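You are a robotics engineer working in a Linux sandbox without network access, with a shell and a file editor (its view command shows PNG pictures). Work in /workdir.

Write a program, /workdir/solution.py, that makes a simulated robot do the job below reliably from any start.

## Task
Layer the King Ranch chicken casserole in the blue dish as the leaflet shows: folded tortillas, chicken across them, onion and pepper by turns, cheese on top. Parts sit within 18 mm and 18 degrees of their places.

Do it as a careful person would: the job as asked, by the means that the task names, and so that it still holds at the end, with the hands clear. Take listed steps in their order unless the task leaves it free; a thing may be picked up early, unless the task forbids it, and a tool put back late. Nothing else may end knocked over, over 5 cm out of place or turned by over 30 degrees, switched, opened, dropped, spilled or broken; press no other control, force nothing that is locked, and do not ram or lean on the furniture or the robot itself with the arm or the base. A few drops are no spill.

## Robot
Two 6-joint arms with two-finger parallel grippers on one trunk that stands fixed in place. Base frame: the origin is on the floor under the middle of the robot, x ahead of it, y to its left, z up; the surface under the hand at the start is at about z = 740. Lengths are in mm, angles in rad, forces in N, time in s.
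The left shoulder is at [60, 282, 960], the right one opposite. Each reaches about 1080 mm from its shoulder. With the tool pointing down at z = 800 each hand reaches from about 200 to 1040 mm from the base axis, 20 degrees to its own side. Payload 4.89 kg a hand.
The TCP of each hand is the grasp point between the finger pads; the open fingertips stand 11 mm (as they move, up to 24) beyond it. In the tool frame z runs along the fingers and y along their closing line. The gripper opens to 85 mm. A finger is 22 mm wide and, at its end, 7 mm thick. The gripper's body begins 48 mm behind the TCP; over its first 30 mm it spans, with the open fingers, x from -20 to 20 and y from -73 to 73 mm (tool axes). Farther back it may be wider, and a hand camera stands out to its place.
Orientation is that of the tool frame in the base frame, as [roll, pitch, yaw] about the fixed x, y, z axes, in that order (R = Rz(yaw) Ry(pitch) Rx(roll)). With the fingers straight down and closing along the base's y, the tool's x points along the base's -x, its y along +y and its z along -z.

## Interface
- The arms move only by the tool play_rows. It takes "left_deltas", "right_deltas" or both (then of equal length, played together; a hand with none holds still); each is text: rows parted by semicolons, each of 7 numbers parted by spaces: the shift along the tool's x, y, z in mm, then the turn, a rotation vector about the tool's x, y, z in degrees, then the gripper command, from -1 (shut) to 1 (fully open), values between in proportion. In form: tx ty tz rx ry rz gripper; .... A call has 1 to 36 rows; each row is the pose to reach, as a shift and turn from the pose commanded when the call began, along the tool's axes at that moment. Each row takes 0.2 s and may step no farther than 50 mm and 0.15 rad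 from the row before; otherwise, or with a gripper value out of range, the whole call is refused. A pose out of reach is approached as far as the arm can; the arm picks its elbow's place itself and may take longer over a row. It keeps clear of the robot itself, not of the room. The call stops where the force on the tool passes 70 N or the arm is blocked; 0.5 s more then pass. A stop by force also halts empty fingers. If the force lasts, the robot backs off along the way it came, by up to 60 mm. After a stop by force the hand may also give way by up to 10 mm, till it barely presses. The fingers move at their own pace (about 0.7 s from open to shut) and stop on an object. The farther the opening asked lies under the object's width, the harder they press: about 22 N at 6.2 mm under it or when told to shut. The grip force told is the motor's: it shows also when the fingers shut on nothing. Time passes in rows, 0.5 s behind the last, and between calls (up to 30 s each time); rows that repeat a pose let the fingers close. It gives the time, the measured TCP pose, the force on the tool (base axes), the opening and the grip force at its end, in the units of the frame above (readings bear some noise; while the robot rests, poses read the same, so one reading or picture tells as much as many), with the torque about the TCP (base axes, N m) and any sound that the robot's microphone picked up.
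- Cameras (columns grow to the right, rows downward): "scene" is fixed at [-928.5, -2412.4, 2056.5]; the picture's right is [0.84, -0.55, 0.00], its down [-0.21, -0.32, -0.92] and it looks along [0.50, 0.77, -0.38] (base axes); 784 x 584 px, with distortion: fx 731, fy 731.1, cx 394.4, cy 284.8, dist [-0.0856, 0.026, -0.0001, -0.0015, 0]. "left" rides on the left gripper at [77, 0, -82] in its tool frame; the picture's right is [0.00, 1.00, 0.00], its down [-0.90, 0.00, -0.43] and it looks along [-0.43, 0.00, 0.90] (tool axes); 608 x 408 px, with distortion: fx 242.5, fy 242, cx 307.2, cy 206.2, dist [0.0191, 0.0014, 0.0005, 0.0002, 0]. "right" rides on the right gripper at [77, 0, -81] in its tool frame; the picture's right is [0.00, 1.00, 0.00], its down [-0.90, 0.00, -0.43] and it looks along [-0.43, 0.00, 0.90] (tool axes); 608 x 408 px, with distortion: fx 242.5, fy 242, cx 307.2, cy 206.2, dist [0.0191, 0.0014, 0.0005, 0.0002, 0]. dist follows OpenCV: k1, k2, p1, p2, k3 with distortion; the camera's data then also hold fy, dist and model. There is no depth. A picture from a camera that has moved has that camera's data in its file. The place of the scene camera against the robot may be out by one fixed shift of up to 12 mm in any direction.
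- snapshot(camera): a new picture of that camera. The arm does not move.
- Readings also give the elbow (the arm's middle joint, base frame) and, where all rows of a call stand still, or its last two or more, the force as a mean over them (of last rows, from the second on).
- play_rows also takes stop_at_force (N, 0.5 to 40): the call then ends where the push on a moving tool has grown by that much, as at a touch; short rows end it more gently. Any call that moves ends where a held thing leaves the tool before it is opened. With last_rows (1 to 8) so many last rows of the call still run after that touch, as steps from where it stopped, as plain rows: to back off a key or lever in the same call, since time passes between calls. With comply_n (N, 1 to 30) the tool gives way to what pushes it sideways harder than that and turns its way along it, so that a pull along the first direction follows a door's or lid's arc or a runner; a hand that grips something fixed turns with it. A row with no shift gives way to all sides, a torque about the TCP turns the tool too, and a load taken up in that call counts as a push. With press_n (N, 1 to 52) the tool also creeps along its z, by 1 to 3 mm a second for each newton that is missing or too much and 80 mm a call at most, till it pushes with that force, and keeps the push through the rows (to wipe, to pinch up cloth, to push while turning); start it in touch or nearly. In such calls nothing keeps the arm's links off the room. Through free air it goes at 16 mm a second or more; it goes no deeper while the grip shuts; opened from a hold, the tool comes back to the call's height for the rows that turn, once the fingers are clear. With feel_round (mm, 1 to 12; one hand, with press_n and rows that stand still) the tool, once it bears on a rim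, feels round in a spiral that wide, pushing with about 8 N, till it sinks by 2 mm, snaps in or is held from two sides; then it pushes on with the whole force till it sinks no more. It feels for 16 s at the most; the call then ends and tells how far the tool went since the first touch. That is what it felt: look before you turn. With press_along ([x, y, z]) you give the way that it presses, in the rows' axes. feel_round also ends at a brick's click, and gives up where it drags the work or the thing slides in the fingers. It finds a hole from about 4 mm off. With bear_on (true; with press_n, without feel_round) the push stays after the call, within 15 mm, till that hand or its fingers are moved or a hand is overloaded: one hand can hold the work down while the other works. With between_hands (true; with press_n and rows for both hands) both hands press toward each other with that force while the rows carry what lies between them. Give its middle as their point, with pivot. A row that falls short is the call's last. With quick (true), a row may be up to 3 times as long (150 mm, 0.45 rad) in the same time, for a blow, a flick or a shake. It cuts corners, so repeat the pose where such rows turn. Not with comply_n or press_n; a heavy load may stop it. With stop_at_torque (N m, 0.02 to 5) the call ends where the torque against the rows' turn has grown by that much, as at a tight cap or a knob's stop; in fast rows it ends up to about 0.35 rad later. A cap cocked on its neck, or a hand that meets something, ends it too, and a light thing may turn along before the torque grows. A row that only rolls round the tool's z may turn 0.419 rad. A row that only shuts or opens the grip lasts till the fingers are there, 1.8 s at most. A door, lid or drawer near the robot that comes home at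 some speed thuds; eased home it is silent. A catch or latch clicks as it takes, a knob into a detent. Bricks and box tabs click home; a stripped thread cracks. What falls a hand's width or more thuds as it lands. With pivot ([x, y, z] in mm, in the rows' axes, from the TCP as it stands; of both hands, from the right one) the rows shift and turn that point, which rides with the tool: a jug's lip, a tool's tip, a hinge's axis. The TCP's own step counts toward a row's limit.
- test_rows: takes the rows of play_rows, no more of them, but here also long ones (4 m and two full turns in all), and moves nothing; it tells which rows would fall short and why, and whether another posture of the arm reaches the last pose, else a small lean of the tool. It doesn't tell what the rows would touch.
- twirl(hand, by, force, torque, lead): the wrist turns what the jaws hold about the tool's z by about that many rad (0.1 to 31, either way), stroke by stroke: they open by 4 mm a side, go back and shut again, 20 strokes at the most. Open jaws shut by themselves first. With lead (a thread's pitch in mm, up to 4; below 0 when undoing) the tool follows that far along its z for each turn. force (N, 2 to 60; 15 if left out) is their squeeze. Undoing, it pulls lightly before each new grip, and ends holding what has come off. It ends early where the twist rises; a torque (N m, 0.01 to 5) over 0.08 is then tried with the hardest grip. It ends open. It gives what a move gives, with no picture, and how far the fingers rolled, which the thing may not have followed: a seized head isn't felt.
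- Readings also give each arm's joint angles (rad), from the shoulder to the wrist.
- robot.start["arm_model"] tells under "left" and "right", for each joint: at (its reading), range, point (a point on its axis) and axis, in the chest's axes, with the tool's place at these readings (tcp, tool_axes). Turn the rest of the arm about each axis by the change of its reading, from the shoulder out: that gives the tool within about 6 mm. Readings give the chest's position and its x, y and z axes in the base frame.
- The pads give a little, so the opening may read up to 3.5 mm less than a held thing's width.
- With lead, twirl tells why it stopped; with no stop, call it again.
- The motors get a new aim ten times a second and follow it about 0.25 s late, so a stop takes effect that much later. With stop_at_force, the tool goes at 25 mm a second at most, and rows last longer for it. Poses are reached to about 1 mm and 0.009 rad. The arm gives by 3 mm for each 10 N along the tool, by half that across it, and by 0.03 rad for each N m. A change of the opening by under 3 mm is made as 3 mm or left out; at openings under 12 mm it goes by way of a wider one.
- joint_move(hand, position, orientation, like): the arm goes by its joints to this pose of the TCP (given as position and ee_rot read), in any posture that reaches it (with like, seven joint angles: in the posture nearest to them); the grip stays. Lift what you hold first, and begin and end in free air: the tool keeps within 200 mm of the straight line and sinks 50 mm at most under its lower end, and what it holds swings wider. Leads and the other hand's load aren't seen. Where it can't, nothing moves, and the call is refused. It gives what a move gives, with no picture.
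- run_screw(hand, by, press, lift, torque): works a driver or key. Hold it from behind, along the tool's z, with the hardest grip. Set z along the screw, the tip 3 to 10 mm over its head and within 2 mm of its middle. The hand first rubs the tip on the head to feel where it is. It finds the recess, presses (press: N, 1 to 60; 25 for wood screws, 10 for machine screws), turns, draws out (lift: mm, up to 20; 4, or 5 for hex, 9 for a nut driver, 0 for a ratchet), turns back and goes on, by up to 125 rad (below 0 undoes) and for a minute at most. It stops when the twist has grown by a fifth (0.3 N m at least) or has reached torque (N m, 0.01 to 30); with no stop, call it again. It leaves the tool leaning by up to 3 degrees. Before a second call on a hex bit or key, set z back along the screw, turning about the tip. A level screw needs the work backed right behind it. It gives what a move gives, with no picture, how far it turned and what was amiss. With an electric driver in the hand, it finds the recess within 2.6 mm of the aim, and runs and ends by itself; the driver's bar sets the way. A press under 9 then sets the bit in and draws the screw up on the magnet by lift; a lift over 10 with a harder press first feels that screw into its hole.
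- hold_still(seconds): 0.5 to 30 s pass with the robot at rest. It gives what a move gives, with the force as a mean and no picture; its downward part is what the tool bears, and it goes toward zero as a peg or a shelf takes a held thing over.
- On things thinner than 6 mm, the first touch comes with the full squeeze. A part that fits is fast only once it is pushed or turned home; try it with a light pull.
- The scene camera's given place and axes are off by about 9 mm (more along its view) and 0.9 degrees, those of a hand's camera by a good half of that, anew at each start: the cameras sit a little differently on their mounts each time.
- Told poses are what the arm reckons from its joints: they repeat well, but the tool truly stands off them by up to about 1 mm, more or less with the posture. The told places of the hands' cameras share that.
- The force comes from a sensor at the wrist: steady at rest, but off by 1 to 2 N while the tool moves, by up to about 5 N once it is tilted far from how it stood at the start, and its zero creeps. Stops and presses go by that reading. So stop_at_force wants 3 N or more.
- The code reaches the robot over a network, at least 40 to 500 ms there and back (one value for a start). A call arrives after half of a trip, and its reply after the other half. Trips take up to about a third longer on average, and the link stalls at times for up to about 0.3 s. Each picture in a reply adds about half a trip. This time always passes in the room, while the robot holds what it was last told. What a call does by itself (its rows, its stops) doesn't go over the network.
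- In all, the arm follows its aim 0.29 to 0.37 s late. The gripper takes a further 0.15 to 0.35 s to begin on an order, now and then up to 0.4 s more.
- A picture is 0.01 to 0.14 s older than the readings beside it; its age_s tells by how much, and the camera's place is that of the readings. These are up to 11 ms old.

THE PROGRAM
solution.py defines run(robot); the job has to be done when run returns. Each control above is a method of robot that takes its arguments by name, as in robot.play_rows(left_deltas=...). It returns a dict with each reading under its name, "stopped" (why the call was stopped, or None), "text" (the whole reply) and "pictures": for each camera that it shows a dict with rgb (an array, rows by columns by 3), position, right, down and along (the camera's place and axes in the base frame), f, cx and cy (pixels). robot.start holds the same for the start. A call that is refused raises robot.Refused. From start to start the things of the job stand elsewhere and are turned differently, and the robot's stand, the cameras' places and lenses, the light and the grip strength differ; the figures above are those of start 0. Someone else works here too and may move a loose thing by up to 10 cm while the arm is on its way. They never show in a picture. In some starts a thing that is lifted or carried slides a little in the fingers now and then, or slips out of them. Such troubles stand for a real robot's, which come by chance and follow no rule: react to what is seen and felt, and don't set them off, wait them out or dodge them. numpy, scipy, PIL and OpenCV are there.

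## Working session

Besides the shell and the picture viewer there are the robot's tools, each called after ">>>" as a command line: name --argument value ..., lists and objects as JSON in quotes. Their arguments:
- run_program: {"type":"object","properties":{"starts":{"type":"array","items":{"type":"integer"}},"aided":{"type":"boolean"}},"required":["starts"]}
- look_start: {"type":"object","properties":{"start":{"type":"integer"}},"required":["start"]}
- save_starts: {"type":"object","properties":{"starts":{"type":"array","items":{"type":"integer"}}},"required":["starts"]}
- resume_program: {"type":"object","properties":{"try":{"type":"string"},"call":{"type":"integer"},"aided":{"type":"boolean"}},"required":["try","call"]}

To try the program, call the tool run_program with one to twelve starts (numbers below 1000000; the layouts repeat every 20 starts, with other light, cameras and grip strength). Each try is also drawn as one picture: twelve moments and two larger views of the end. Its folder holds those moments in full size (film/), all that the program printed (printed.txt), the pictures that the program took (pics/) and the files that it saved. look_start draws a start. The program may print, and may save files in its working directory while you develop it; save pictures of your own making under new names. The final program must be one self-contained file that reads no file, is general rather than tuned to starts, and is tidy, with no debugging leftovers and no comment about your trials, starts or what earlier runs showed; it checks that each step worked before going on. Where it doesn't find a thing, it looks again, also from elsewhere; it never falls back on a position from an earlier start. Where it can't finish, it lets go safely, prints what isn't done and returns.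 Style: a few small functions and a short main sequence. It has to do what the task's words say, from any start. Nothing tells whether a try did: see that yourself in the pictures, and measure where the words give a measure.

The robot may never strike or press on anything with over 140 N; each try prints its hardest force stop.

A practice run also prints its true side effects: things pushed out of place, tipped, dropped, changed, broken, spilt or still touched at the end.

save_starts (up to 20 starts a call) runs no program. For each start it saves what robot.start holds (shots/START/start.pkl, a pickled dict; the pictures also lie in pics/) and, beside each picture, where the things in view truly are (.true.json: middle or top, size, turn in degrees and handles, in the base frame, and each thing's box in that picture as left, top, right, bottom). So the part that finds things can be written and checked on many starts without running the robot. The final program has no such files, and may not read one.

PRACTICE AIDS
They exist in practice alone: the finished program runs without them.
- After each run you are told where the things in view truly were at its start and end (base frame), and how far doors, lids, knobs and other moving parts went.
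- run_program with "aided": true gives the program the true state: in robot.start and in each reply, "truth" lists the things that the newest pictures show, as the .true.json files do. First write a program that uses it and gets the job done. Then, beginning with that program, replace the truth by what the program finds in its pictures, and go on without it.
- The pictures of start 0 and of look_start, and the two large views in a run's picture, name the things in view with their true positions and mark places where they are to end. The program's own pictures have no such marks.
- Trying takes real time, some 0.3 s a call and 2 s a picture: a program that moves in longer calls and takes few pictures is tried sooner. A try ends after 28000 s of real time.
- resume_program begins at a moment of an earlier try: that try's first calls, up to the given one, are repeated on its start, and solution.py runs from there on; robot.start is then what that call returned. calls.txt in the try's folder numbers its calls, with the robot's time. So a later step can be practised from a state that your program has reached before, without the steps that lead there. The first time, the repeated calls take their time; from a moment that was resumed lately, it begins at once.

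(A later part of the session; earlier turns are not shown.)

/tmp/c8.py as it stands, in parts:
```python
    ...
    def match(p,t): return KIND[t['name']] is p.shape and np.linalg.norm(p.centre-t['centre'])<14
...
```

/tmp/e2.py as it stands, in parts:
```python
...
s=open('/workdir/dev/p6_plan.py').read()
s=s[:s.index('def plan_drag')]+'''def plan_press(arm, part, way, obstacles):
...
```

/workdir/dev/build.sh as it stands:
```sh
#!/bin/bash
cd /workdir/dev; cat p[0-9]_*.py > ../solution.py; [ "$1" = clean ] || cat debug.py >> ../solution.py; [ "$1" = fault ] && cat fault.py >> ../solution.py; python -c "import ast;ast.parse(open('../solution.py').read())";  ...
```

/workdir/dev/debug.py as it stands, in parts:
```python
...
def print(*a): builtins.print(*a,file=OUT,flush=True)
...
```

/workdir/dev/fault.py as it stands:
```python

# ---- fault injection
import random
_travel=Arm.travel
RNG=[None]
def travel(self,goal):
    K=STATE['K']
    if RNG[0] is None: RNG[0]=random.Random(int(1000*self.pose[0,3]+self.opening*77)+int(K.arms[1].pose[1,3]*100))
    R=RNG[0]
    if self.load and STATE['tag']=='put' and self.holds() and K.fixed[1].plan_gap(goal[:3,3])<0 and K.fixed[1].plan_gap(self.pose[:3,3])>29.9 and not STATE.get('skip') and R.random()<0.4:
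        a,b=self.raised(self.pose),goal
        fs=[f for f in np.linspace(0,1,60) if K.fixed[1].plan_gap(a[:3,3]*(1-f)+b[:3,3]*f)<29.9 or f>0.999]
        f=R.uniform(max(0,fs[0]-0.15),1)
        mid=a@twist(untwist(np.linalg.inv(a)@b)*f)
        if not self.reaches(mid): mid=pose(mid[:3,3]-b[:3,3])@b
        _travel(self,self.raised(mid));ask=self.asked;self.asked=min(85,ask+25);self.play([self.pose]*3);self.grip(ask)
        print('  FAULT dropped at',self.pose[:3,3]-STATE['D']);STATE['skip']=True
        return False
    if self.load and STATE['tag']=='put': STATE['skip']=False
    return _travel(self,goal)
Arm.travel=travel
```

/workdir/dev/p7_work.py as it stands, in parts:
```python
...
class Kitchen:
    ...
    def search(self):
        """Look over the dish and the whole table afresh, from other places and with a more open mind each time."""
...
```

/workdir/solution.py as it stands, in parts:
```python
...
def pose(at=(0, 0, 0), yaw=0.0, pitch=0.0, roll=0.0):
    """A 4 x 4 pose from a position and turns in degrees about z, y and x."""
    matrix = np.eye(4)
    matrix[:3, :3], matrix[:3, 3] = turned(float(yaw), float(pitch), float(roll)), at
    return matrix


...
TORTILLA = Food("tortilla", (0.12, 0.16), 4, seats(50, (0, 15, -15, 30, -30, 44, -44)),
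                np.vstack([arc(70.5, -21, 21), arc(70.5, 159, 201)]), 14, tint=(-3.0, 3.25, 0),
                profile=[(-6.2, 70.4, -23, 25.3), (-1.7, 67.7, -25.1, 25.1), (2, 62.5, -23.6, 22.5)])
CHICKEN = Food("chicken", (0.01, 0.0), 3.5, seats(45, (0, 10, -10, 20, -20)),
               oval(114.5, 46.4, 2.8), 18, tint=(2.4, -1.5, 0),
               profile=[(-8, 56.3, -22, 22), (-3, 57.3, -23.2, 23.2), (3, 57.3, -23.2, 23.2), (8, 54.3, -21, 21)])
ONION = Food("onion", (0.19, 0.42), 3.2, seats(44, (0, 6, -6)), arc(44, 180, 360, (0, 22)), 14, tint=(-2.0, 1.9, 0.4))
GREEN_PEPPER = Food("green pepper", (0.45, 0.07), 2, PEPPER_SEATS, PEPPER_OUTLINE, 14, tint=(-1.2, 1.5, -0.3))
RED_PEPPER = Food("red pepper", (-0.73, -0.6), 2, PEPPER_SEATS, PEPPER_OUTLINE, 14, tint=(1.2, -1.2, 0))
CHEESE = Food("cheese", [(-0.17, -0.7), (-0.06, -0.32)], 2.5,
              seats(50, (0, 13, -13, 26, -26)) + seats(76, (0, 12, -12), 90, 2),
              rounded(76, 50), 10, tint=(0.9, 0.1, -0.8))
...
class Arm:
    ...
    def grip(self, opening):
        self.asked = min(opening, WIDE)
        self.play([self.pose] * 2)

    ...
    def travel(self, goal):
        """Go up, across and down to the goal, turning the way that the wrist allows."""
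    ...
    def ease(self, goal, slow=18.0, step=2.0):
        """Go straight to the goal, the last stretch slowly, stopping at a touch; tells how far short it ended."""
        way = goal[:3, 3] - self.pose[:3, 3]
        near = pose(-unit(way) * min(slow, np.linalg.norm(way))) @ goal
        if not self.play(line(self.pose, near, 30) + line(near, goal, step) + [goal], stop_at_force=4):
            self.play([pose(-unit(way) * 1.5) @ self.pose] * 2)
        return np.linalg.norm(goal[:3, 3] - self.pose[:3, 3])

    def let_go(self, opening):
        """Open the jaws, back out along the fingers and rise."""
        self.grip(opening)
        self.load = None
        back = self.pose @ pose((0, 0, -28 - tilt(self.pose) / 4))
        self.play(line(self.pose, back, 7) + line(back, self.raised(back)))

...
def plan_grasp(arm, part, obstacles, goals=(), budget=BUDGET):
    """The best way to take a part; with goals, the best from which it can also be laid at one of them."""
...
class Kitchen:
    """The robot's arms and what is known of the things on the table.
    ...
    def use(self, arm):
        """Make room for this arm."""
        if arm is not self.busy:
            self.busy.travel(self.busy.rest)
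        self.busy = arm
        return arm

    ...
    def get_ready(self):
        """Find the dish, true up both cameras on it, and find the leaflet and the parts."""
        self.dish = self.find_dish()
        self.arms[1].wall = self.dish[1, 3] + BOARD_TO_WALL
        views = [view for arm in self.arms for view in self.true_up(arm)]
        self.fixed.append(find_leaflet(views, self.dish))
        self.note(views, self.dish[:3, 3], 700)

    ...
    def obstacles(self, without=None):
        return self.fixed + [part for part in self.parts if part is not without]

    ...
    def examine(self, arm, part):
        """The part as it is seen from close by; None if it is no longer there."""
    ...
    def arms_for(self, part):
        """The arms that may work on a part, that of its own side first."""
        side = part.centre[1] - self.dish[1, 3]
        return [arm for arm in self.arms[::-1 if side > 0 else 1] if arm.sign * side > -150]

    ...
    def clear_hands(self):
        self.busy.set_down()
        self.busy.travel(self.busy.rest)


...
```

View /workdir/runs/024_start104/film.png

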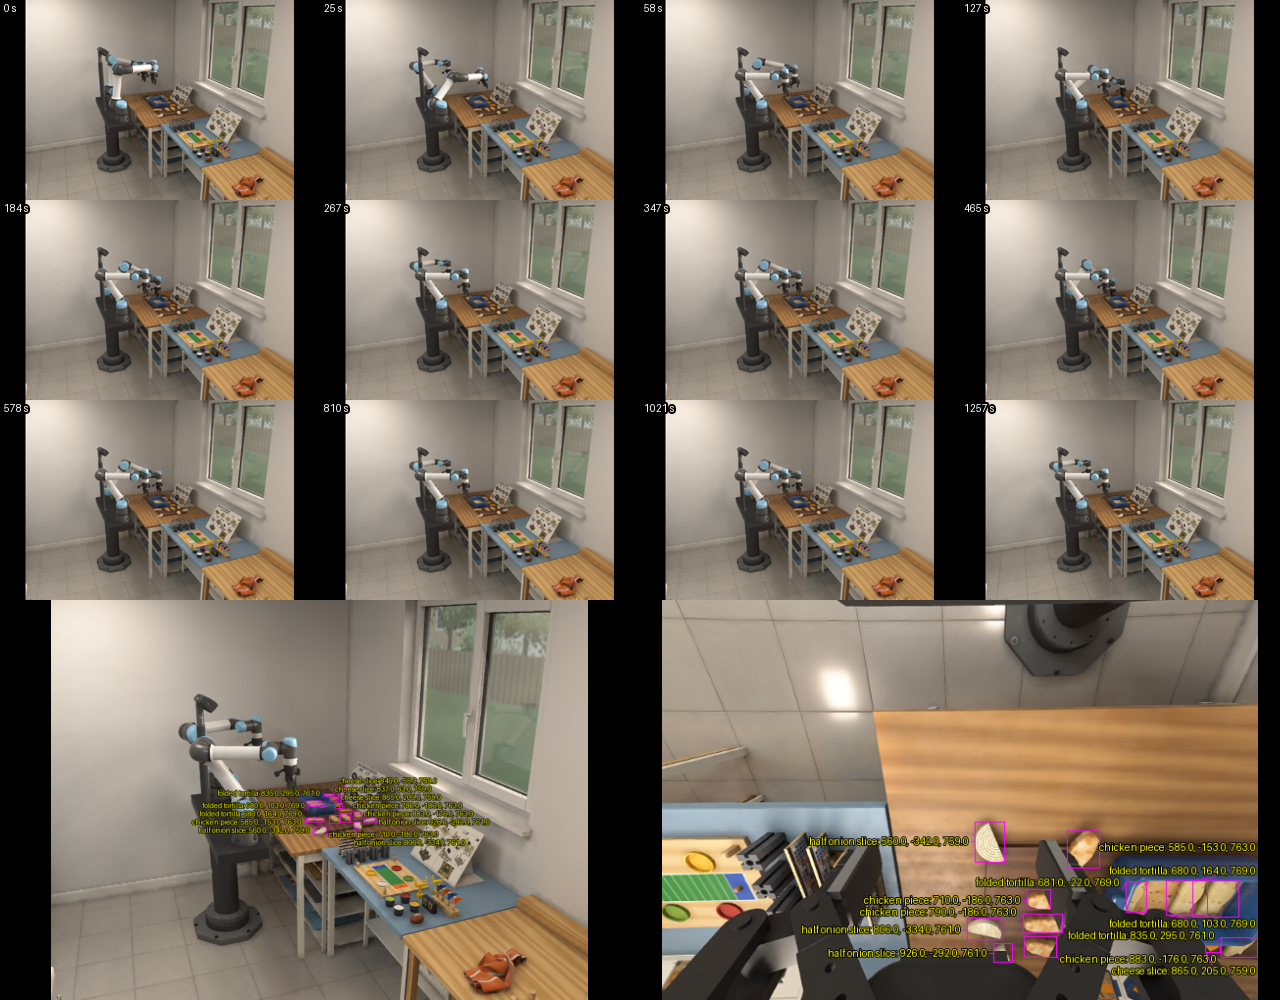

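View /workdir/runs/024_start106/film.png

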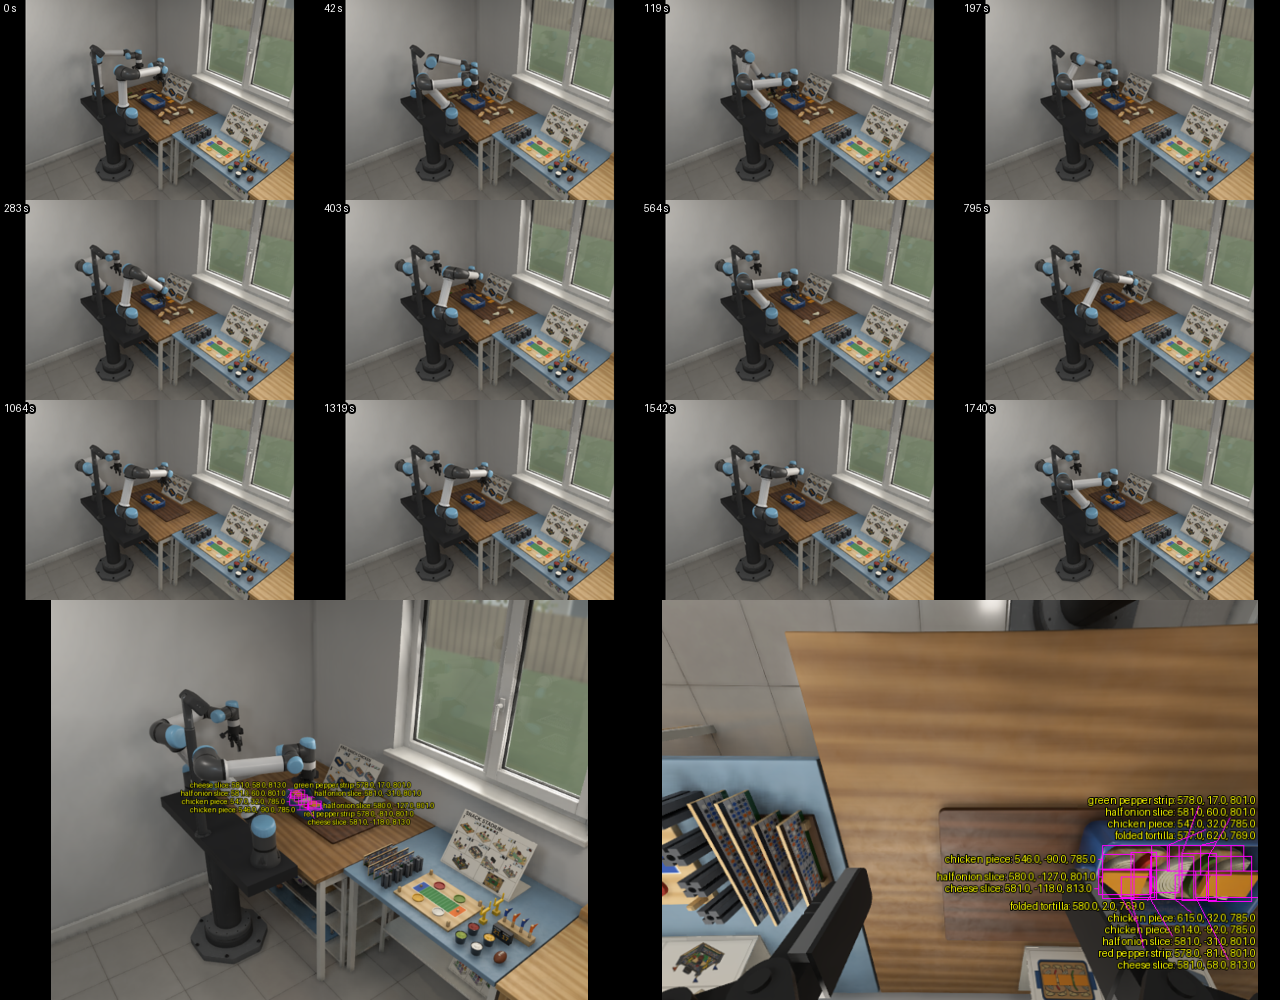

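```bash
cd /workdir; ls runs/024_start104 runs/024_start104/pics | head -20; head -c 900 runs/024_start104/calls.txt
```

```text
runs/024_start104:
calls.txt
film
film.png
pics
printed.txt
solution.py

runs/024_start104/pics:
000_left.json
000_left.png
000_right.json
000_right.png
000_scene.json
000_scene.png
004_right.json
004_right.png
006_right.json
006_right.png
009_right.json
1 2.9 s play_rows
2 5.6 s play_rows
3 5.9 s snapshot
4 8.8 s play_rows
5 9.1 s snapshot
6 13.4 s play_rows
7 13.7 s snapshot
8 20.2 s play_rows
9 20.4 s snapshot
10 25.3 s play_rows
11 25.6 s snapshot
12 29.1 s play_rows
13 29.4 s snapshot
14 32.5 s play_rows
15 32.8 s snapshot
16 36.3 s play_rows
17 36.7 s snapshot
18 41.9 s play_rows
19 46.0 s play_rows
20 46.5 s snapshot
21 50.8 s play_rows
22 51.1 s snapshot
23 57.6 s play_rows
24 57.9 s snapshot
25 62.4 s play_rows
26 62.6 s snapshot
27 66.2 s play_rows
28 66.4 s snapshot
29 69.6 s play_rows
30 69.9 s snapshot
31 73.4 s play_rows
32 73.7 s snapshot
33 107.6 s play_rows
34 107.8 s snapshot
35 110.4 s play_rows
36 110.6 s snapshot
37 113.1 s play_rows
38 113.4 s snapshot
39 119.7 s play_rows
40 120.0 s snapshot
41 124.1 s play_rows
42 126.9 s play_rows
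43 129.1 s play_rows
44 131.0 s play_rows
45 133.4 s play_rows
46 146.1 s play_rows
```

```bash
cd /workdir/dev; ./build.sh
```

```text
1294 ../solution.py
```

>>> run_program --starts '[104,106]' --aided true

```text
start 104: the program ran to its end; ended at 921 s after 366 calls; force stops 0; side effects: kr tortilla0 broken; kr tortilla2 broken; kr tortilla3 broken; kr chicken0 broken; picture: runs/025_start104/film.png
truly, at the start (base frame, mm): folded tortilla middle [675.0, 310.0, 761.0], turned 92.0 degrees; folded tortilla middle [665.0, 375.0, 761.0], turned -90.0 degrees; folded tortilla middle [835.0, 295.0, 761.0], turned -90.0 degrees; folded tortilla middle [835.0, 375.0, 761.0], turned -90.0 degrees; chicken piece middle [585.0, -153.0, 763.0], turned 158.0 degrees; chicken piece middle [710.0, -186.0, 763.0], turned -90.0 degrees; chicken piece middle [790.0, -186.0, 763.0], turned -90.0 degrees; chicken piece middle [883.0, -176.0, 763.0], turned -109.0 degrees; half onion slice middle [560.0, -342.0, 759.0], turned -68.0 degrees; half onion slice middle [806.0, -334.0, 761.0], turned 162.0 degrees; half onion slice middle [926.0, -292.0, 761.0], turned -71.0 degrees; green pepper strip middle [649.0, 474.0, 761.0], turned -58.0 degrees; red pepper strip middle [842.0, 496.0, 747.0], turned -106.0 degrees; cheese slice middle [865.0, 205.0, 759.0], turned -127.0 degrees; cheese slice middle [837.0, 63.0, 759.0], turned -126.0 degrees; cheese slice middle [845.0, -55.0, 759.0], turned -10.0 degrees
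truly, at the end (base frame, mm): folded tortilla middle [681.0, 103.0, 769.0], turned -90.0 degrees; folded tortilla middle [681.0, 39.0, 769.0], turned -90.0 degrees; folded tortilla middle [681.0, 163.0, 769.0], turned -90.0 degrees; folded tortilla middle [680.0, -23.0, 769.0], turned -90.0 degrees; chicken piece middle [644.0, 132.0, 785.0], turned 91.0 degrees; chicken piece middle [716.0, 6.0, 785.0], turned -89.0 degrees; chicken piece middle [646.0, 8.0, 785.0], turned -90.0 degrees; chicken piece middle [710.0, 132.0, 785.0], turned -93.0 degrees; half onion slice middle [680.0, 71.0, 801.0], turned -90.0 degrees; half onion slice middle [678.0, 165.0, 801.0], turned -91.0 degrees; half onion slice middle [680.0, -28.0, 801.0], turned -90.0 degrees; green pepper strip middle [680.0, 117.0, 801.0], turned -89.0 degrees; red pepper strip middle [680.0, 23.0, 801.0], turned -87.0 degrees; cheese slice middle [680.0, -19.0, 813.0], turned -90.0 degrees; cheese slice middle [680.0, 70.0, 813.0], turned -90.0 degrees; cheese slice middle [679.0, 157.0, 813.0], turned -90.0 degrees

start 106: the program ran to its end; ended at 1019 s after 445 calls; force stops 0; side effects: none; picture: runs/025_start106/film.png
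truly, at the start (base frame, mm): folded tortilla middle [565.0, 195.0, 761.0], turned -90.0 degrees; folded tortilla middle [485.0, 273.0, 761.0], turned 83.0 degrees; folded tortilla middle [735.0, 195.0, 761.0], turned -90.0 degrees; folded tortilla middle [735.0, 275.0, 761.0], turned -90.0 degrees; chicken piece middle [506.0, -301.0, 763.0], turned 28.0 degrees; chicken piece middle [610.0, -286.0, 763.0], turned -90.0 degrees; chicken piece middle [690.0, -286.0, 763.0], turned -90.0 degrees; chicken piece middle [788.0, -324.0, 763.0], turned 152.0 degrees; half onion slice middle [466.0, -451.0, 758.0], turned 17.0 degrees; half onion slice middle [650.0, -398.0, 761.0], turned -90.0 degrees; half onion slice middle [832.0, -449.0, 758.0], turned -8.0 degrees; green pepper strip middle [482.0, 368.0, 761.0], turned 110.0 degrees; red pepper strip middle [700.0, 368.0, 761.0], turned 101.0 degrees; cheese slice middle [763.0, 98.0, 759.0], turned 139.0 degrees; cheese slice middle [819.0, -31.0, 759.0], turned -96.0 degrees; cheese slice middle [788.0, -124.0, 759.0], turned 8.0 degrees
truly, at the end (base frame, mm): folded tortilla middle [579.0, -63.0, 769.0], turned -90.0 degrees; folded tortilla middle [577.0, 63.0, 769.0], turned -91.0 degrees; folded tortilla middle [580.0, -124.0, 769.0], turned -90.0 degrees; folded tortilla middle [580.0, 2.0, 769.0], turned -90.0 degrees; chicken piece middle [615.0, 32.0, 785.0], turned 90.0 degrees; chicken piece middle [617.0, -92.0, 785.0], turned -90.0 degrees; chicken piece middle [547.0, 32.0, 785.0], turned -90.0 degrees; chicken piece middle [547.0, -91.0, 785.0], turned 90.0 degrees; half onion slice middle [580.0, -30.0, 801.0], turned -90.0 degrees; half onion slice middle [579.0, -127.0, 801.0], turned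 -90.0 degrees; half onion slice middle [581.0, 60.0, 801.0], turned -90.0 degrees; green pepper strip middle [578.0, 17.0, 801.0], turned -90.0 degrees; red pepper strip middle [577.0, -80.0, 801.0], turned -91.0 degrees; cheese slice middle [581.0, 59.0, 813.0], turned 90.0 degrees; cheese slice middle [580.0, -30.0, 813.0], turned -90.0 degrees; cheese slice middle [579.0, -117.0, 813.0], turned 90.0 degrees
```

```bash
cd /workdir; grep -E "examine|grip|pick|STOP|short|plan 1" runs/025_start104/log.txt | cut -c1-135 | head -64; echo; grep -E "SLID|STOP|False|GONE|SEARCH|REGRASP|> None|put None|RESULT|Trace|Error|DRAG|Not fin|END" runs/025_start106/log.txt | cut -c1-150
```

```text
#37 t=113 examine tortilla@[154.6 224.6 761.3] y0 t1 0.94 err [-1.9 -0.6  0.3] tilt 0
  plan 1 tortilla@[  0.1  96.  769. ] y-0 t0 -> left cost 9.1 open 64 tilt 1 held [-0.   0.  16.6]  cpu 1
   STOP 42 pick stopped in row 2 (left hand): the held thing left the tool; the comman [835.4, 295.5, 778.0] [0.2, 0.4, 0.2] 48.4 0.0
   grip 46.0 -> 48.4 0.0N
   grip 43.0 -> 44.5 5.5N
  pick True last 0.87 0.8
   grip 55.0 -> 55.2 0.0N
#58 t=165 examine tortilla@[154.6 304.6 760.9] y-0 t1 0.94 err [-1.9 -0.6 -0.1] tilt 0
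  plan 1 tortilla@[ -0.1 -96.  769. ] y-0 t0 -> left cost 9.1 open 64 tilt 1 held [-0.   0.  16.6]  cpu 1
   STOP 63 pick stopped in row 2 (left hand): the held thing left the tool; the comman [835.0, 375.7, 776.9] [-0.1, 0.0, -0.1] 48.0 0.1
   grip 46.0 -> 48.0 0.1N
   grip 43.0 -> 44.5 5.3N
  pick True last 0.88 0.4
   grip 55.0 -> 55.2 0.1N
#79 t=217 examine tortilla@[ -5.3 240.5 761.2] y-178 t1 0.94 err [-1.7  0.3  0.2] tilt 0
  plan 1 tortilla@[  0.  32. 769.] y-0 t0 -> left cost 13.3 open 59 tilt 1 held [ 0.  -0.  19.6]  cpu 1
   grip 46.0 -> 48.4 0.8N
   grip 43.0 -> 44.5 6.4N
  pick True last 0.89 0.5
   grip 55.0 -> 54.9 0.1N
  plan 1 tortilla@[ -0. -32. 769.] y-0 t0 -> left cost 4.0 open 64 tilt 0 held [-0.   0.  18.6]  cpu 0
#100 t=274 examine tortilla@[-15.4 304.7 760.7] y0 t1 0.94 err [-1.9 -0.6 -0.3] tilt 0
  plan 1 tortilla@[ -0. -32. 769.] y-0 t0 -> left cost 4.0 open 64 tilt 1 held [-0.   0.  18.6]  cpu 0
   grip 46.0 -> 48.0 6.7N
  pick True last 0.88 0.4
   grip 55.0 -> 55.6 0.0N
#121 t=326 examine chicken@[ 202.8 -246.   763.2] y71 t0 1.01 err [-1.7 -0.2  0.2] tilt 0
  plan 1 chicken@[ 34.  62. 785.] y90 t0 -> right cost 4.2 open 59 tilt 0 held [-0.   0.  15.4]  cpu 0
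   grip 41.5 -> 43.2 6.9N
  pick True last 0.95 0.9
   grip 50.0 -> 50.1 0.0N
#141 t=372 examine chicken@[ -95.3 -223.2  763.1] y158 t0 0.98 err [-1.8 -0.4  0.1] tilt 0
  plan 1 chicken@[-34.  62. 785.] y90 t0 -> right cost 4.7 open 59 tilt 0 held [-0.   0.  15.4]  cpu 0
   STOP 146 pick stopped in row 2 (right hand): the held thing left the tool; the comma [583.4, -153.5, 779.1] [-1.3, 0.2, 1.2] 39.6 31
   grip 41.5 -> 39.6 31.3N
   grip 38.5 -> 40.4 7.3N
  pick True last 0.95 1.1
   grip 50.0 -> 50.1 0.0N
#162 t=423 examine chicken@[  29.9 -256.   763. ] y90 t0 1.01 err [-1.6 -0.2  0. ] tilt 0
  plan 1 chicken@[ 34. -62. 785.] y90 t0 -> right cost 2.8 open 59 tilt 0 held [-0.   0.  17.4]  cpu 0
   grip 41.5 -> 43.2 8.8N
  pick True last 0.95 0.6
   grip 50.0 -> 49.7 0.1N
  plan 1 chicken@[-34. -62. 785.] y90 t0 -> right cost 2.8 open 59 tilt 1 held [-0.   0.  17.4]  cpu 0
#182 t=469 examine chicken@[ 109.8 -256.   763.2] y90 t1 1.01 err [-1.6 -0.2  0.2] tilt 0
  plan 1 chicken@[-34. -62. 785.] y90 t0 -> right cost 2.8 open 59 tilt 1 held [-0.   0.  17.4]  cpu 0
   grip 41.5 -> 43.2 7.2N
  pick True last 0.96 0.9
   grip 50.0 -> 50.1 0.1N
#202 t=524 examine onion@[ 125.7 -404.2  760.5] y-108 t0 1.02 err [-1.8 -0.4 -0.5] tilt 0
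  plan 1 onion@[  0.1  98.  801. ] y-0 t0 -> right cost 7.9 open 58 tilt 0 held [-0.   0.  17.6]  cpu 1
   grip 40.8 -> 42.8 8.9N
  pick True last 0.99 1.3
   grip 49.0 -> 49.1 0.0N
  plan 1 green pepper@[  0.  49. 801.] y-0 t0 -> left cost 3.4 open 23 tilt 0 held [-0.  8. 21.]  cpu 0
#223 t=576 examine green pepper@[-31.9 403.9 759.7] y32 t0 0.97 err [-2.4 -0.3 -1.3] tilt 0
  plan 1 green pepper@[  0.  49. 801.] y-0 t0 -> left cost 3.4 open 23 tilt 0 held [-0.  8. 21.]  cpu 0
   grip 7.0 -> 8.8 25.5N
  pick True last 0.94 0.5
   grip 14.0 -> 14.0 0.1N
#244 t=632 examine onion@[ 245.8 -361.8  759.6] y19 t0 1.03 err [-1.6 -0.  -1.4] tilt 0
  plan 1 onion@[ -0.1 -98.  801. ] y-0 t0 -> right cost 8.1 open 58 tilt 0 held [-0.   0.  19.6]  cpu 1
   grip 40.8 -> 42.8 8.2N
  pick True last 0.99 0.2

   inhand err [-3.5 -0.4 -2.2] yaw -0 tilt 21 20 SLID
  pick False last 0.24 3.5
   inhand err [-2.8  1.8 -3.8] yaw -1 tilt 1 0 SLID
   STOP 293 drag stopped in row 8 (right hand): the force on the tool changed by as muc [466.7, -451.2, 792.8] [0.4, -0.5, 0.7] 0.0 25.4
  DRAG True onion@[-135.6 -409.3  754.9] y107 t33 cpu 6
  DRAG False onion@[-121.8 -420.8  753.4] y110 t29 cpu 4
   STOP 374 put stopped in row 9 (right hand): the held thing left the tool; the comma [615.4, -29.0, 867.7] [0.3, -0.4, 0.4] 46.9 0.0
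  put None
  SEARCH [0, 0, 0, 0, 0, 3]
RESULT worst 8 []
END t=1019 cpu=147
```

```bash
cd /workdir; cat > /tmp/g1.py <<'E'
import re,glob,numpy as np,collections
for f in sorted(glob.glob('/workdir/runs/0[12][0-9]_*/log.txt')):
    if f.split('/')[3]<'012': continue
    G=collections.defaultdict(list);kind=None;arm=None;prev=''
    for l in open(f):
        m=re.search(r'plan 1 (\w+).* -> (left|right)',l)
        if m: kind,arm=m[1],m[2]
        m=re.match(r'\s+grip ([\d.]+) -> ([\d.]+) ([\d.]+)N',l)
        if m and float(m[3])>1.2: G[kind[:3]].append(float(m[3]))
    print(f.split('/')[3],' '.join('%s %.1f-%.1f'%(k,min(v),max(v)) for k,v in sorted(G.items())))
E
python /tmp/g1.py
```

```text
012_start13 che 4.4-6.6 chi 5.8-6.8 gre 4.6-16.4 oni 4.3-5.2 red 7.7-7.7 tor 1.7-9.6
012_start5 che 4.9-7.9 chi 6.5-9.0 gre 8.3-8.3 oni 4.9-5.8 red 25.1-25.1 tor 5.9-8.9
012_start6 che 6.1-8.0 chi 4.9-7.1 gre 7.4-7.4 oni 5.9-6.1 red 8.4-10.0 tor 6.0-7.2
012_start9 tor 4.7-6.3
013_start13 
013_start9 
014_start15 che 4.8-6.0 chi 5.0-5.3 gre 13.4-13.4 oni 3.8-4.6 red 11.3-11.3 tor 4.4-5.3
014_start17 che 6.5-7.7 chi 5.8-7.3 gre 7.2-7.2 oni 5.4-7.3 red 11.0-11.0 tor 5.9-6.9
014_start18 che 4.1-6.9 chi 4.2-7.1 gre 6.0-6.0 oni 4.6-5.4 red 8.0-8.0 tor 4.7-6.2
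014_start19 che 4.0-7.2 chi 4.6-6.8 gre 7.8-7.8 oni 4.4-4.9 red 8.3-8.3 tor 4.8-5.8
015_start15 chi 4.7-5.9 gre 5.4-6.5 oni 3.6-4.1 red 3.3-12.3 tor 4.4-6.0
015_start17 che 7.4-10.4 chi 5.7-7.4 gre 8.4-8.4 oni 5.5-5.8 red 24.9-24.9 tor 5.6-8.4
015_start2 chi 5.1-10.0 tor 3.3-6.9
015_start7 tor 4.7-6.6
016_start13 gre 3.9-3.9
016_start9 gre 3.5-3.5
017_start24 che 5.5-6.0 chi 5.6-6.3 gre 4.5-4.5 oni 4.0-4.8 red 7.4-7.4 tor 4.7-5.4
017_start25 che 4.3-7.0 chi 7.4-8.1 gre 22.0-22.0 oni 4.9-5.5 red 10.3-10.3 tor 6.3-7.9
017_start26 che 5.7-6.6 chi 5.6-5.8 gre 6.5-6.5 oni 4.7-8.5 red 8.2-8.2 tor 4.7-5.7
017_start28 che 5.0-6.3 chi 5.5-6.3 gre 15.2-15.2 oni 4.1-6.3 red 15.1-15.1 tor 4.5-6.1
017_start29 che 5.1-5.4 chi 6.0-9.3 gre 5.7-10.3 oni 5.1-6.9 red 20.7-20.7 tor 5.5-6.8
017_start30 che 4.0-5.6 chi 5.6-6.5 gre 7.1-7.1 oni 3.3-4.4 red 3.9-3.9 tor 4.5-5.9
017_start31 che 5.4-6.0 chi 5.9-7.2 gre 7.6-7.6 oni 5.7-6.5 red 16.6-16.6 tor 6.0-7.1
017_start33 che 4.2-5.2 chi 4.4-4.8 gre 4.0-11.8 oni 3.4-4.3 red 12.0-12.0 tor 4.8-5.3
018_start20 
018_start22 
018_start27 
018_start32 
018_start35 
018_start37 
019_start22 che 5.8-6.9 chi 6.2-7.1 gre 7.4-7.4 oni 7.8-10.6 red 17.5-17.5 tor 4.7-6.3
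019_start37 chi 6.2-7.9 tor 5.9-6.3
020_start27 che 7.2-7.4 chi 6.0-7.8 gre 20.4-20.4 oni 4.6-5.4 red 9.8-9.8 tor 5.0-5.4
020_start32 che 7.1-7.4 chi 6.9-10.0 gre 22.6-22.6 oni 5.6-10.3 red 17.2-22.8 tor 7.3-8.7
020_start35 che 4.5-7.7 chi 5.6-7.2 gre 9.0-9.0 oni 4.8-5.6 red 5.4-9.0 tor 4.5-6.4
020_start37 che 7.4-7.4 chi 5.6-9.9 gre 7.7-7.7 oni 4.8-5.2 red 6.8-12.3 tor 5.3-6.9
021_start53 che 4.2-5.4 chi 5.4-6.1 gre 4.6-12.6 oni 5.0-6.7 red 12.4-12.4 tor 5.3-7.7
022_start41 che 5.0-6.7 chi 6.5-6.7 gre 7.1-7.1 oni 4.1-5.1 red 4.4-6.3 tor 5.7-7.7
022_start43 che 6.6-8.0 chi 7.0-8.2 gre 6.5-6.5 oni 5.6-9.1 red 20.4-20.4 tor 5.8-6.8
022_start45 tor 6.3-7.4
022_start49 che 6.9-9.1 chi 6.9-10.0 gre 8.5-8.6 oni 7.6-16.0 red 19.9-19.9 tor 6.5-8.2
022_start54 che 6.6-7.1 chi 6.8-7.1 gre 8.4-8.4 oni 4.7-5.3 red 17.7-17.7 tor 5.0-6.9
022_start56 che 2.5-11.3 chi 4.4-5.4 gre 5.3-5.3 oni 3.5-4.0 red 4.6-4.6 tor 3.9-4.9
023_start45 che 4.8-7.3 chi 5.7-6.3 gre 13.9-13.9 oni 6.7-7.6 red 13.8-13.8 tor 5.3-8.0
023_start65 che 6.6-6.8 chi 6.1-6.9 gre 6.5-6.5 oni 4.4-4.8 red 9.3-9.3 tor 5.0-6.1
025_start104 che 7.7-10.9 chi 6.9-31.3 gre 25.5-25.5 oni 8.2-10.4 red 23.7-23.7 tor 5.3-6.7
025_start106 che 6.4-7.8 chi 6.5-8.7 gre 18.4-18.4 oni 6.9-11.1 red 19.6-19.6 tor 6.5-8.0
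```

```bash
cd /workdir/dev; cat > griptest.py <<'E'


KIND={'folded tortilla':TORTILLA,'chicken piece':CHICKEN,'half onion slice':ONION,'green pepper strip':GREEN_PEPPER,'red pepper strip':RED_PEPPER,'cheese slice':CHEESE}
def run(robot):
    out=open('log.txt','w')
    K=Kitchen(robot);K.get_ready()
    last={}
    class Px:
        def play_rows(s,**k):
            o=robot.play_rows(**k);last['s']=o['stopped'];return o
        def snapshot(s,**k): return robot.snapshot(**k)
    for a in K.arms: a.robot=Px()
    for food in FOODS_T:
        for part,method in zip([p for p in K.parts if p.shape is food],METHODS[food.name]):
            arm=K.arms_for(part)[0];part=K.examine(arm,part)
            if not part: continue
            g=plan_grasp(arm,part,K.obstacles(part))
            if not g: continue
            K.use(arm).asked=g.opening;arm.travel(g.tool@pose((0,0,-40)));arm.ease(g.tool)
            res=[];bad=0
            for p in PINCH[food.name]:
                arm.grip(g.opening);s=''
                for w in method(g.width,p):
                    arm.grip(w);s+='%.1f/%.1f%s '%(arm.opening,arm.squeeze,'!' if last['s'] else '') if w<g.width+1 else ''
                res.append('[%.1f: %s]'%(p,s.strip()));bad+='!' in s
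                if bad>=1: break
            print(food.name,method.__name__,g.width,g.opening,' '.join(res),file=out,flush=True)
            arm.let_go(g.opening)
    K.clear_hands()
def A(w,p): return [w-p]
def B(w,p): return [w+3,w-p]
def C(w,p): return [w-p+6.6,w-p+3.3,w-p]
def D(w,p): return [w-p+3.3,w-p]
FOODS_T=(TORTILLA,CHICKEN,ONION,CHEESE)
METHODS={'tortilla':(A,B,C,D),'chicken':(A,B,C,D),'onion':(A,B,C),'cheese':(A,B,C)}
PINCH={n:np.repeat(np.arange(p-1.5,p+4.1,0.5),1) for n,p in (('tortilla',4),('chicken',3.5),('onion',3.2),('cheese',2.5))}
E
cat p[0-9]_*.py griptest.py > ../solution.py
```

```text
(no output)
```

>>> run_program --starts '[104]' --aided true

```text
start 104: the program ran to its end; ended at 825 s after 361 calls; force stops 0; side effects: kr tortilla0 broken; kr tortilla1 broken; kr tortilla2 broken; kr tortilla3 broken; picture: runs/026_start104/film.png
truly, at the start (base frame, mm): folded tortilla middle [675.0, 310.0, 761.0], turned 92.0 degrees; folded tortilla middle [665.0, 375.0, 761.0], turned -90.0 degrees; folded tortilla middle [835.0, 295.0, 761.0], turned -90.0 degrees; folded tortilla middle [835.0, 375.0, 761.0], turned -90.0 degrees; chicken piece middle [585.0, -153.0, 763.0], turned 158.0 degrees; chicken piece middle [710.0, -186.0, 763.0], turned -90.0 degrees; chicken piece middle [790.0, -186.0, 763.0], turned -90.0 degrees; chicken piece middle [883.0, -176.0, 763.0], turned -109.0 degrees; half onion slice middle [560.0, -342.0, 759.0], turned -68.0 degrees; half onion slice middle [806.0, -334.0, 761.0], turned 162.0 degrees; half onion slice middle [926.0, -292.0, 761.0], turned -71.0 degrees; green pepper strip middle [649.0, 474.0, 761.0], turned -58.0 degrees; red pepper strip middle [842.0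, 496.0, 747.0], turned -106.0 degrees; cheese slice middle [865.0, 205.0, 759.0], turned -127.0 degrees; cheese slice middle [837.0, 63.0, 759.0], turned -126.0 degrees; cheese slice middle [845.0, -55.0, 759.0], turned -10.0 degrees
truly, at the end (base frame, mm): folded tortilla middle [675.0, 311.0, 761.0], turned 92.0 degrees; folded tortilla middle [665.0, 375.0, 761.0], turned -90.0 degrees; folded tortilla middle [835.0, 295.0, 761.0], turned -90.0 degrees; folded tortilla middle [834.0, 375.0, 761.0], turned -90.0 degrees; chicken piece middle [584.0, -154.0, 763.0], turned 159.0 degrees; chicken piece middle [708.0, -186.0, 763.0], turned -90.0 degrees; chicken piece middle [788.0, -186.0, 763.0], turned -90.0 degrees; chicken piece middle [882.0, -176.0, 763.0], turned -109.0 degrees; half onion slice middle [560.0, -341.0, 759.0], turned -68.0 degrees; half onion slice middle [805.0, -334.0, 761.0], turned 162.0 degrees; half onion slice middle [926.0, -291.0, 761.0], turned -71.0 degrees; red pepper strip middle [842.0, 496.0, 747.0], turned -106.0 degrees; cheese slice middle [865.0, 205.0, 759.0], turned -127.0 degrees; cheese slice middle [836.0, 64.0, 759.0], turned -126.0 degrees; cheese slice middle [844.0, -55.0, 759.0], turned -10.0 degrees
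```

```bash
cd /workdir; cat runs/026_start104/log.txt
```

```text
tortilla A 50 59 [2.5: 48.4/4.2] [3.0: 48.0/6.2] [3.5: 46.4/0.0!]
tortilla B 50 59 [2.5: 48.8/4.2] [3.0: 50.1/0.0!]
tortilla C 50 64 [2.5: 51.2/0.1 48.4/3.9] [3.0: 50.4/0.0 43.9/27.5] [3.5: 49.7/0.0 46.8/0.1] [4.0: 49.7/0.1 46.0/1.0] [4.5: 49.1/0.2 46.4/1.1] [5.0: 48.4/0.0 44.9/5.9] [5.5: 47.6/0.0 45.6/3.4] [6.0: 51.2/0.1 47.2/0.1 44.9/5.4] [6.5: 50.4/0.1 46.8/0.3 46.0/0.0!]
tortilla D 50 64 [2.5: 51.2/0.0 48.4/4.7] [3.0: 50.8/0.0 48.4/4.8] [3.5: 50.1/0.1 43.6/26.7] [4.0: 49.1/0.1 46.0/0.4] [4.5: 49.1/0.0 46.0/0.0] [5.0: 48.0/0.1 45.6/0.9] [5.5: 47.6/0.0 45.2/2.3] [6.0: 47.2/0.1 44.9/3.0] [6.5: 46.8/0.0 45.6/0.0!]
chicken A 45 59 [2.0: 45.2/0.0!]
chicken B 45 59 [2.0: 45.2/0.1!]
chicken C 45 59 [2.0: 43.2/0.0!]
chicken D 45 59 [2.0: 43.6/6.0] [2.5: 46.0/0.1 43.6/5.1] [3.0: 45.2/0.1 42.0/0.2!]
onion A 44 58 [1.7: 43.2/3.8] [2.2: 43.6/4.4!]
onion B 44 58 [1.7: 43.6/3.7] [2.2: 44.5/0.3!]
onion C 44 58 [1.7: 44.5/0.1!]
cheese A 50 64 [1.0: 50.1/2.0] [1.5: 50.1/4.1] [2.0: 50.1/8.1] [2.5: 50.1/8.2] [3.0: 49.7/13.6] [3.5: 49.7/14.4] [4.0: 49.7/18.6] [4.5: 49.7/22.5] [5.0: 49.7/25.9] [5.5: 49.7/23.8] [6.0: 49.1/25.2] [6.5: 49.1/32.1]
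cheese B 50 64 [1.0: 50.1/1.8] [1.5: 58.4/0.4!]
cheese C 50 64 [1.0: 50.1/2.3] [1.5: 49.1/37.8] [2.0: 49.7/6.3] [2.5: 51.2/0.0 49.7/8.1] [3.0: 50.4/0.1 49.7/14.1] [3.5: 50.1/0.3 49.7/15.7] [4.0: 50.1/0.4 49.7/19.1] [4.5: 50.1/3.7 49.7/21.1] [5.0: 49.7/5.5 49.1/24.6] [5.5: 49.7/7.5 49.1/24.2] [6.0: 50.4/0.1 49.7/13.4 49.1/25.1] [6.5: 50.4/0.0 49.7/13.7 49.1/38.6]
```

```bash
cd /workdir; grep -E "STOP [0-9]+ pick.*held" runs/*/log.txt | cut -c1-175; echo; python - <<'E'
import re,glob
for f in sorted(glob.glob('/workdir/runs/0*/log.txt')):
    for l in open(f):
        m=re.match(r'\s+grip ([\d.]+) -> ([\d.]+) ([\d.]+)N',l)
        if m and (float(m[2])<float(m[1])-1.2 or float(m[3])<1.2 and float(m[2])>float(m[1])+1.5): print(f.split('/')[3],l.strip())
E
sed -n 40,46p runs/025_start104/calls.txt; sed -n 103,106p runs/025_start104/calls.txt;  sed -n 145,148p runs/025_start104/calls.txt
```

```text
runs/011_start11/log.txt:   STOP 42 pick stopped in row 2 (left hand): the held thing left the tool; the commanded pose is now the measured one [520.2, 409.5, 776.6] [-0.2, 0.
runs/011_start13/log.txt:   STOP 103 pick stopped in row 3 (left hand): the held thing left the tool; the commanded pose is now the measured one [614.3, 247.1, 803.8] [0.2, -0
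runs/012_start13/log.txt:   STOP 83 pick stopped in row 3 (left hand): the held thing left the tool; the comman [901.5, 371.2, 795.3] [-1.3, -0.6, -0.5] 46.5 0.0
runs/012_start13/log.txt:   STOP 101 pick stopped in row 3 (left hand): the held thing left the tool; the comman [614.8, 248.1, 804.5] [-0.6, -0.7, -0.5] 42.8 0.1
runs/012_start13/log.txt:   STOP 145 pick stopped in row 3 (left hand): the held thing left the tool; the comman [614.6, 244.1, 804.7] [-0.1, -0.6, -0.6] 42.5 0.0
runs/012_start9/log.txt:   STOP 91 pick stopped in row 3 (left hand): the held thing left the tool; the comman [613.7, 197.7, 806.3] [0.0, 0.4, -0.5] 45.2 0.2
runs/012_start9/log.txt:   STOP 125 pick stopped in row 2 (left hand): the held thing left the tool; the comman [992.1, 308.8, 770.5] [1.2, 1.3, 1.1] 46.4 0.2
runs/015_start15/log.txt:   STOP 228 pick stopped in row 3 (right hand): the held thing left the tool; the comma [688.5, -235.8, 804.5] [0.1, -0.3, 0.5] 41.2 0.1
runs/015_start2/log.txt:   STOP 201 pick stopped in row 3 (left hand): the held thing left the tool; the comman [576.4, 49.6, 810.8] [-0.8, 0.1, -0.9] 46.3 0.1
runs/015_start2/log.txt:   STOP 224 pick stopped in row 3 (left hand): the held thing left the tool; the comman [605.1, 50.2, 815.5] [-0.2, 0.1, -0.5] 46.3 0.1
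runs/020_start32/log.txt:   STOP 90 pick stopped in row 2 (left hand): the held thing left the tool; the comman [643.5, 4.6, 800.6] [0.2, 0.2, -0.1] 46.4 0.0
runs/020_start35/log.txt:   STOP 280 pick stopped in row 3 (right hand): the held thing left the tool; the comma [611.2, -236.1, 802.8] [-0.6, 0.1, -0.7] 41.6 0.1
runs/025_start104/log.txt:   STOP 42 pick stopped in row 2 (left hand): the held thing left the tool; the comman [835.4, 295.5, 778.0] [0.2, 0.4, 0.2] 48.4 0.0
runs/025_start104/log.txt:   STOP 63 pick stopped in row 2 (left hand): the held thing left the tool; the comman [835.0, 375.7, 776.9] [-0.1, 0.0, -0.1] 48.0 0.1
runs/025_start104/log.txt:   STOP 146 pick stopped in row 2 (right hand): the held thing left the tool; the comma [583.4, -153.5, 779.1] [-1.3, 0.2, 1.2] 39.6 31.3

011_start4 grip 46.0 -> 43.6 0.0N
025_start104 grip 46.0 -> 48.4 0.0N
025_start104 grip 46.0 -> 48.0 0.1N
025_start104 grip 46.0 -> 48.4 0.8N
025_start104 grip 41.5 -> 39.6 31.3N
40 118.9 s snapshot
41 123.4 s play_rows
42 126.2 s play_rows
43 128.1 s play_rows
44 129.7 s play_rows
45 132.8 s play_rows
46 133.1 s snapshot
103 279.0 s snapshot
104 283.2 s play_rows
105 285.0 s play_rows
106 286.6 s play_rows
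145 385.6 s play_rows
146 388.3 s play_rows
147 390.3 s play_rows
148 391.9 s play_rows
```

```bash
cd /workdir/dev; cat > griptest.py <<'E'


def run(robot):
    out=open('log.txt','w')
    def R(o): return '%.1f/%.0f'%(o['left_gripper_width'],o['left_gripper_force'])
    def row(w,dz=0.): return '0 0 %.2f 0 0 0 %.4f'%(dz,w/42.5-1)
    o=robot.test_rows(left_deltas=row(64));print(list(o.keys()),file=out)
    poll=(lambda:robot.test_rows(left_deltas=row(64))) if 'left_gripper_width' in o else (lambda:robot.snapshot(camera='left'))
    s=1
    for w0,w in [(64,56),(64,48),(64,48),(64,47.5),(64,47.5),(64,47),(64,47),(64,46.5),(64,46),(64,46),(64,46),(64,45),(64,44),(64,43),(64,43)]:
        a=robot.play_rows(left_deltas=row(w0)+';'+row(w0));s=-s
        o=robot.play_rows(left_deltas=row(w,0.6*s));t=a['time_s']
        txt=['%.1f:%s%s'%(o['time_s']-t,R(o),'!' if o['stopped'] else '')]
        for i in range(7):
            o=poll();txt.append('%.1f:%s'%(o.get('time_s',0)-t,R(o)) if 'left_gripper_width' in o else str(list(o)))
        print(w,' '.join(txt),file=out,flush=True)
    print(o['text'][:600],file=out)
E
cat p[0-9]_*.py griptest.py > ../solution.py
```

```text
(no output)
```

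>>> resume_program --try "025_start104" --call 41 --aided true

```text
start 104: the program ran to its end; ended at 219 s after 136 calls; force stops 0; side effects: kr tortilla2 is still touched; picture: runs/027_start104/film.png
truly, at the start (base frame, mm): folded tortilla middle [675.0, 310.0, 761.0], turned 92.0 degrees; folded tortilla middle [665.0, 375.0, 761.0], turned -90.0 degrees; folded tortilla middle [835.0, 295.0, 761.0], turned -90.0 degrees; folded tortilla middle [835.0, 375.0, 761.0], turned -90.0 degrees; chicken piece middle [585.0, -153.0, 763.0], turned 158.0 degrees; chicken piece middle [710.0, -186.0, 763.0], turned -90.0 degrees; chicken piece middle [790.0, -186.0, 763.0], turned -90.0 degrees; chicken piece middle [883.0, -176.0, 763.0], turned -109.0 degrees; half onion slice middle [560.0, -342.0, 759.0], turned -68.0 degrees; half onion slice middle [806.0, -334.0, 761.0], turned 162.0 degrees; half onion slice middle [926.0, -292.0, 761.0], turned -71.0 degrees; green pepper strip middle [649.0, 474.0, 761.0], turned -58.0 degrees; red pepper strip middle [842.0, 496.0, 747.0], turned -106.0 degrees; cheese slice middle [865.0, 205.0, 759.0], turned -127.0 degrees; cheese slice middle [837.0, 63.0, 759.0], turned -126.0 degrees; cheese slice middle [845.0, -55.0, 759.0], turned -10.0 degrees
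truly, at the end (base frame, mm): folded tortilla middle [675.0, 310.0, 761.0], turned 92.0 degrees; folded tortilla middle [665.0, 375.0, 761.0], turned -90.0 degrees; folded tortilla middle [835.0, 295.0, 761.0], turned -90.0 degrees; folded tortilla middle [835.0, 375.0, 761.0], turned -90.0 degrees; chicken piece middle [585.0, -153.0, 763.0], turned 158.0 degrees; chicken piece middle [710.0, -186.0, 763.0], turned -90.0 degrees; chicken piece middle [790.0, -186.0, 763.0], turned -90.0 degrees; chicken piece middle [883.0, -176.0, 763.0], turned -109.0 degrees; half onion slice middle [560.0, -342.0, 759.0], turned -68.0 degrees; half onion slice middle [806.0, -334.0, 761.0], turned 162.0 degrees; half onion slice middle [926.0, -292.0, 761.0], turned -71.0 degrees; cheese slice middle [865.0, 205.0, 759.0], turned -127.0 degrees; cheese slice middle [837.0, 63.0, 759.0], turned -126.0 degrees; cheese slice middle [845.0, -55.0, 759.0], turned -10.0 degrees; walnut prep board middle [750.0, 70.0, 747.0], turned -90.0 degrees; blue casserole dish middle [680.0, 70.0, 790.0], turned -90.0 degrees
```

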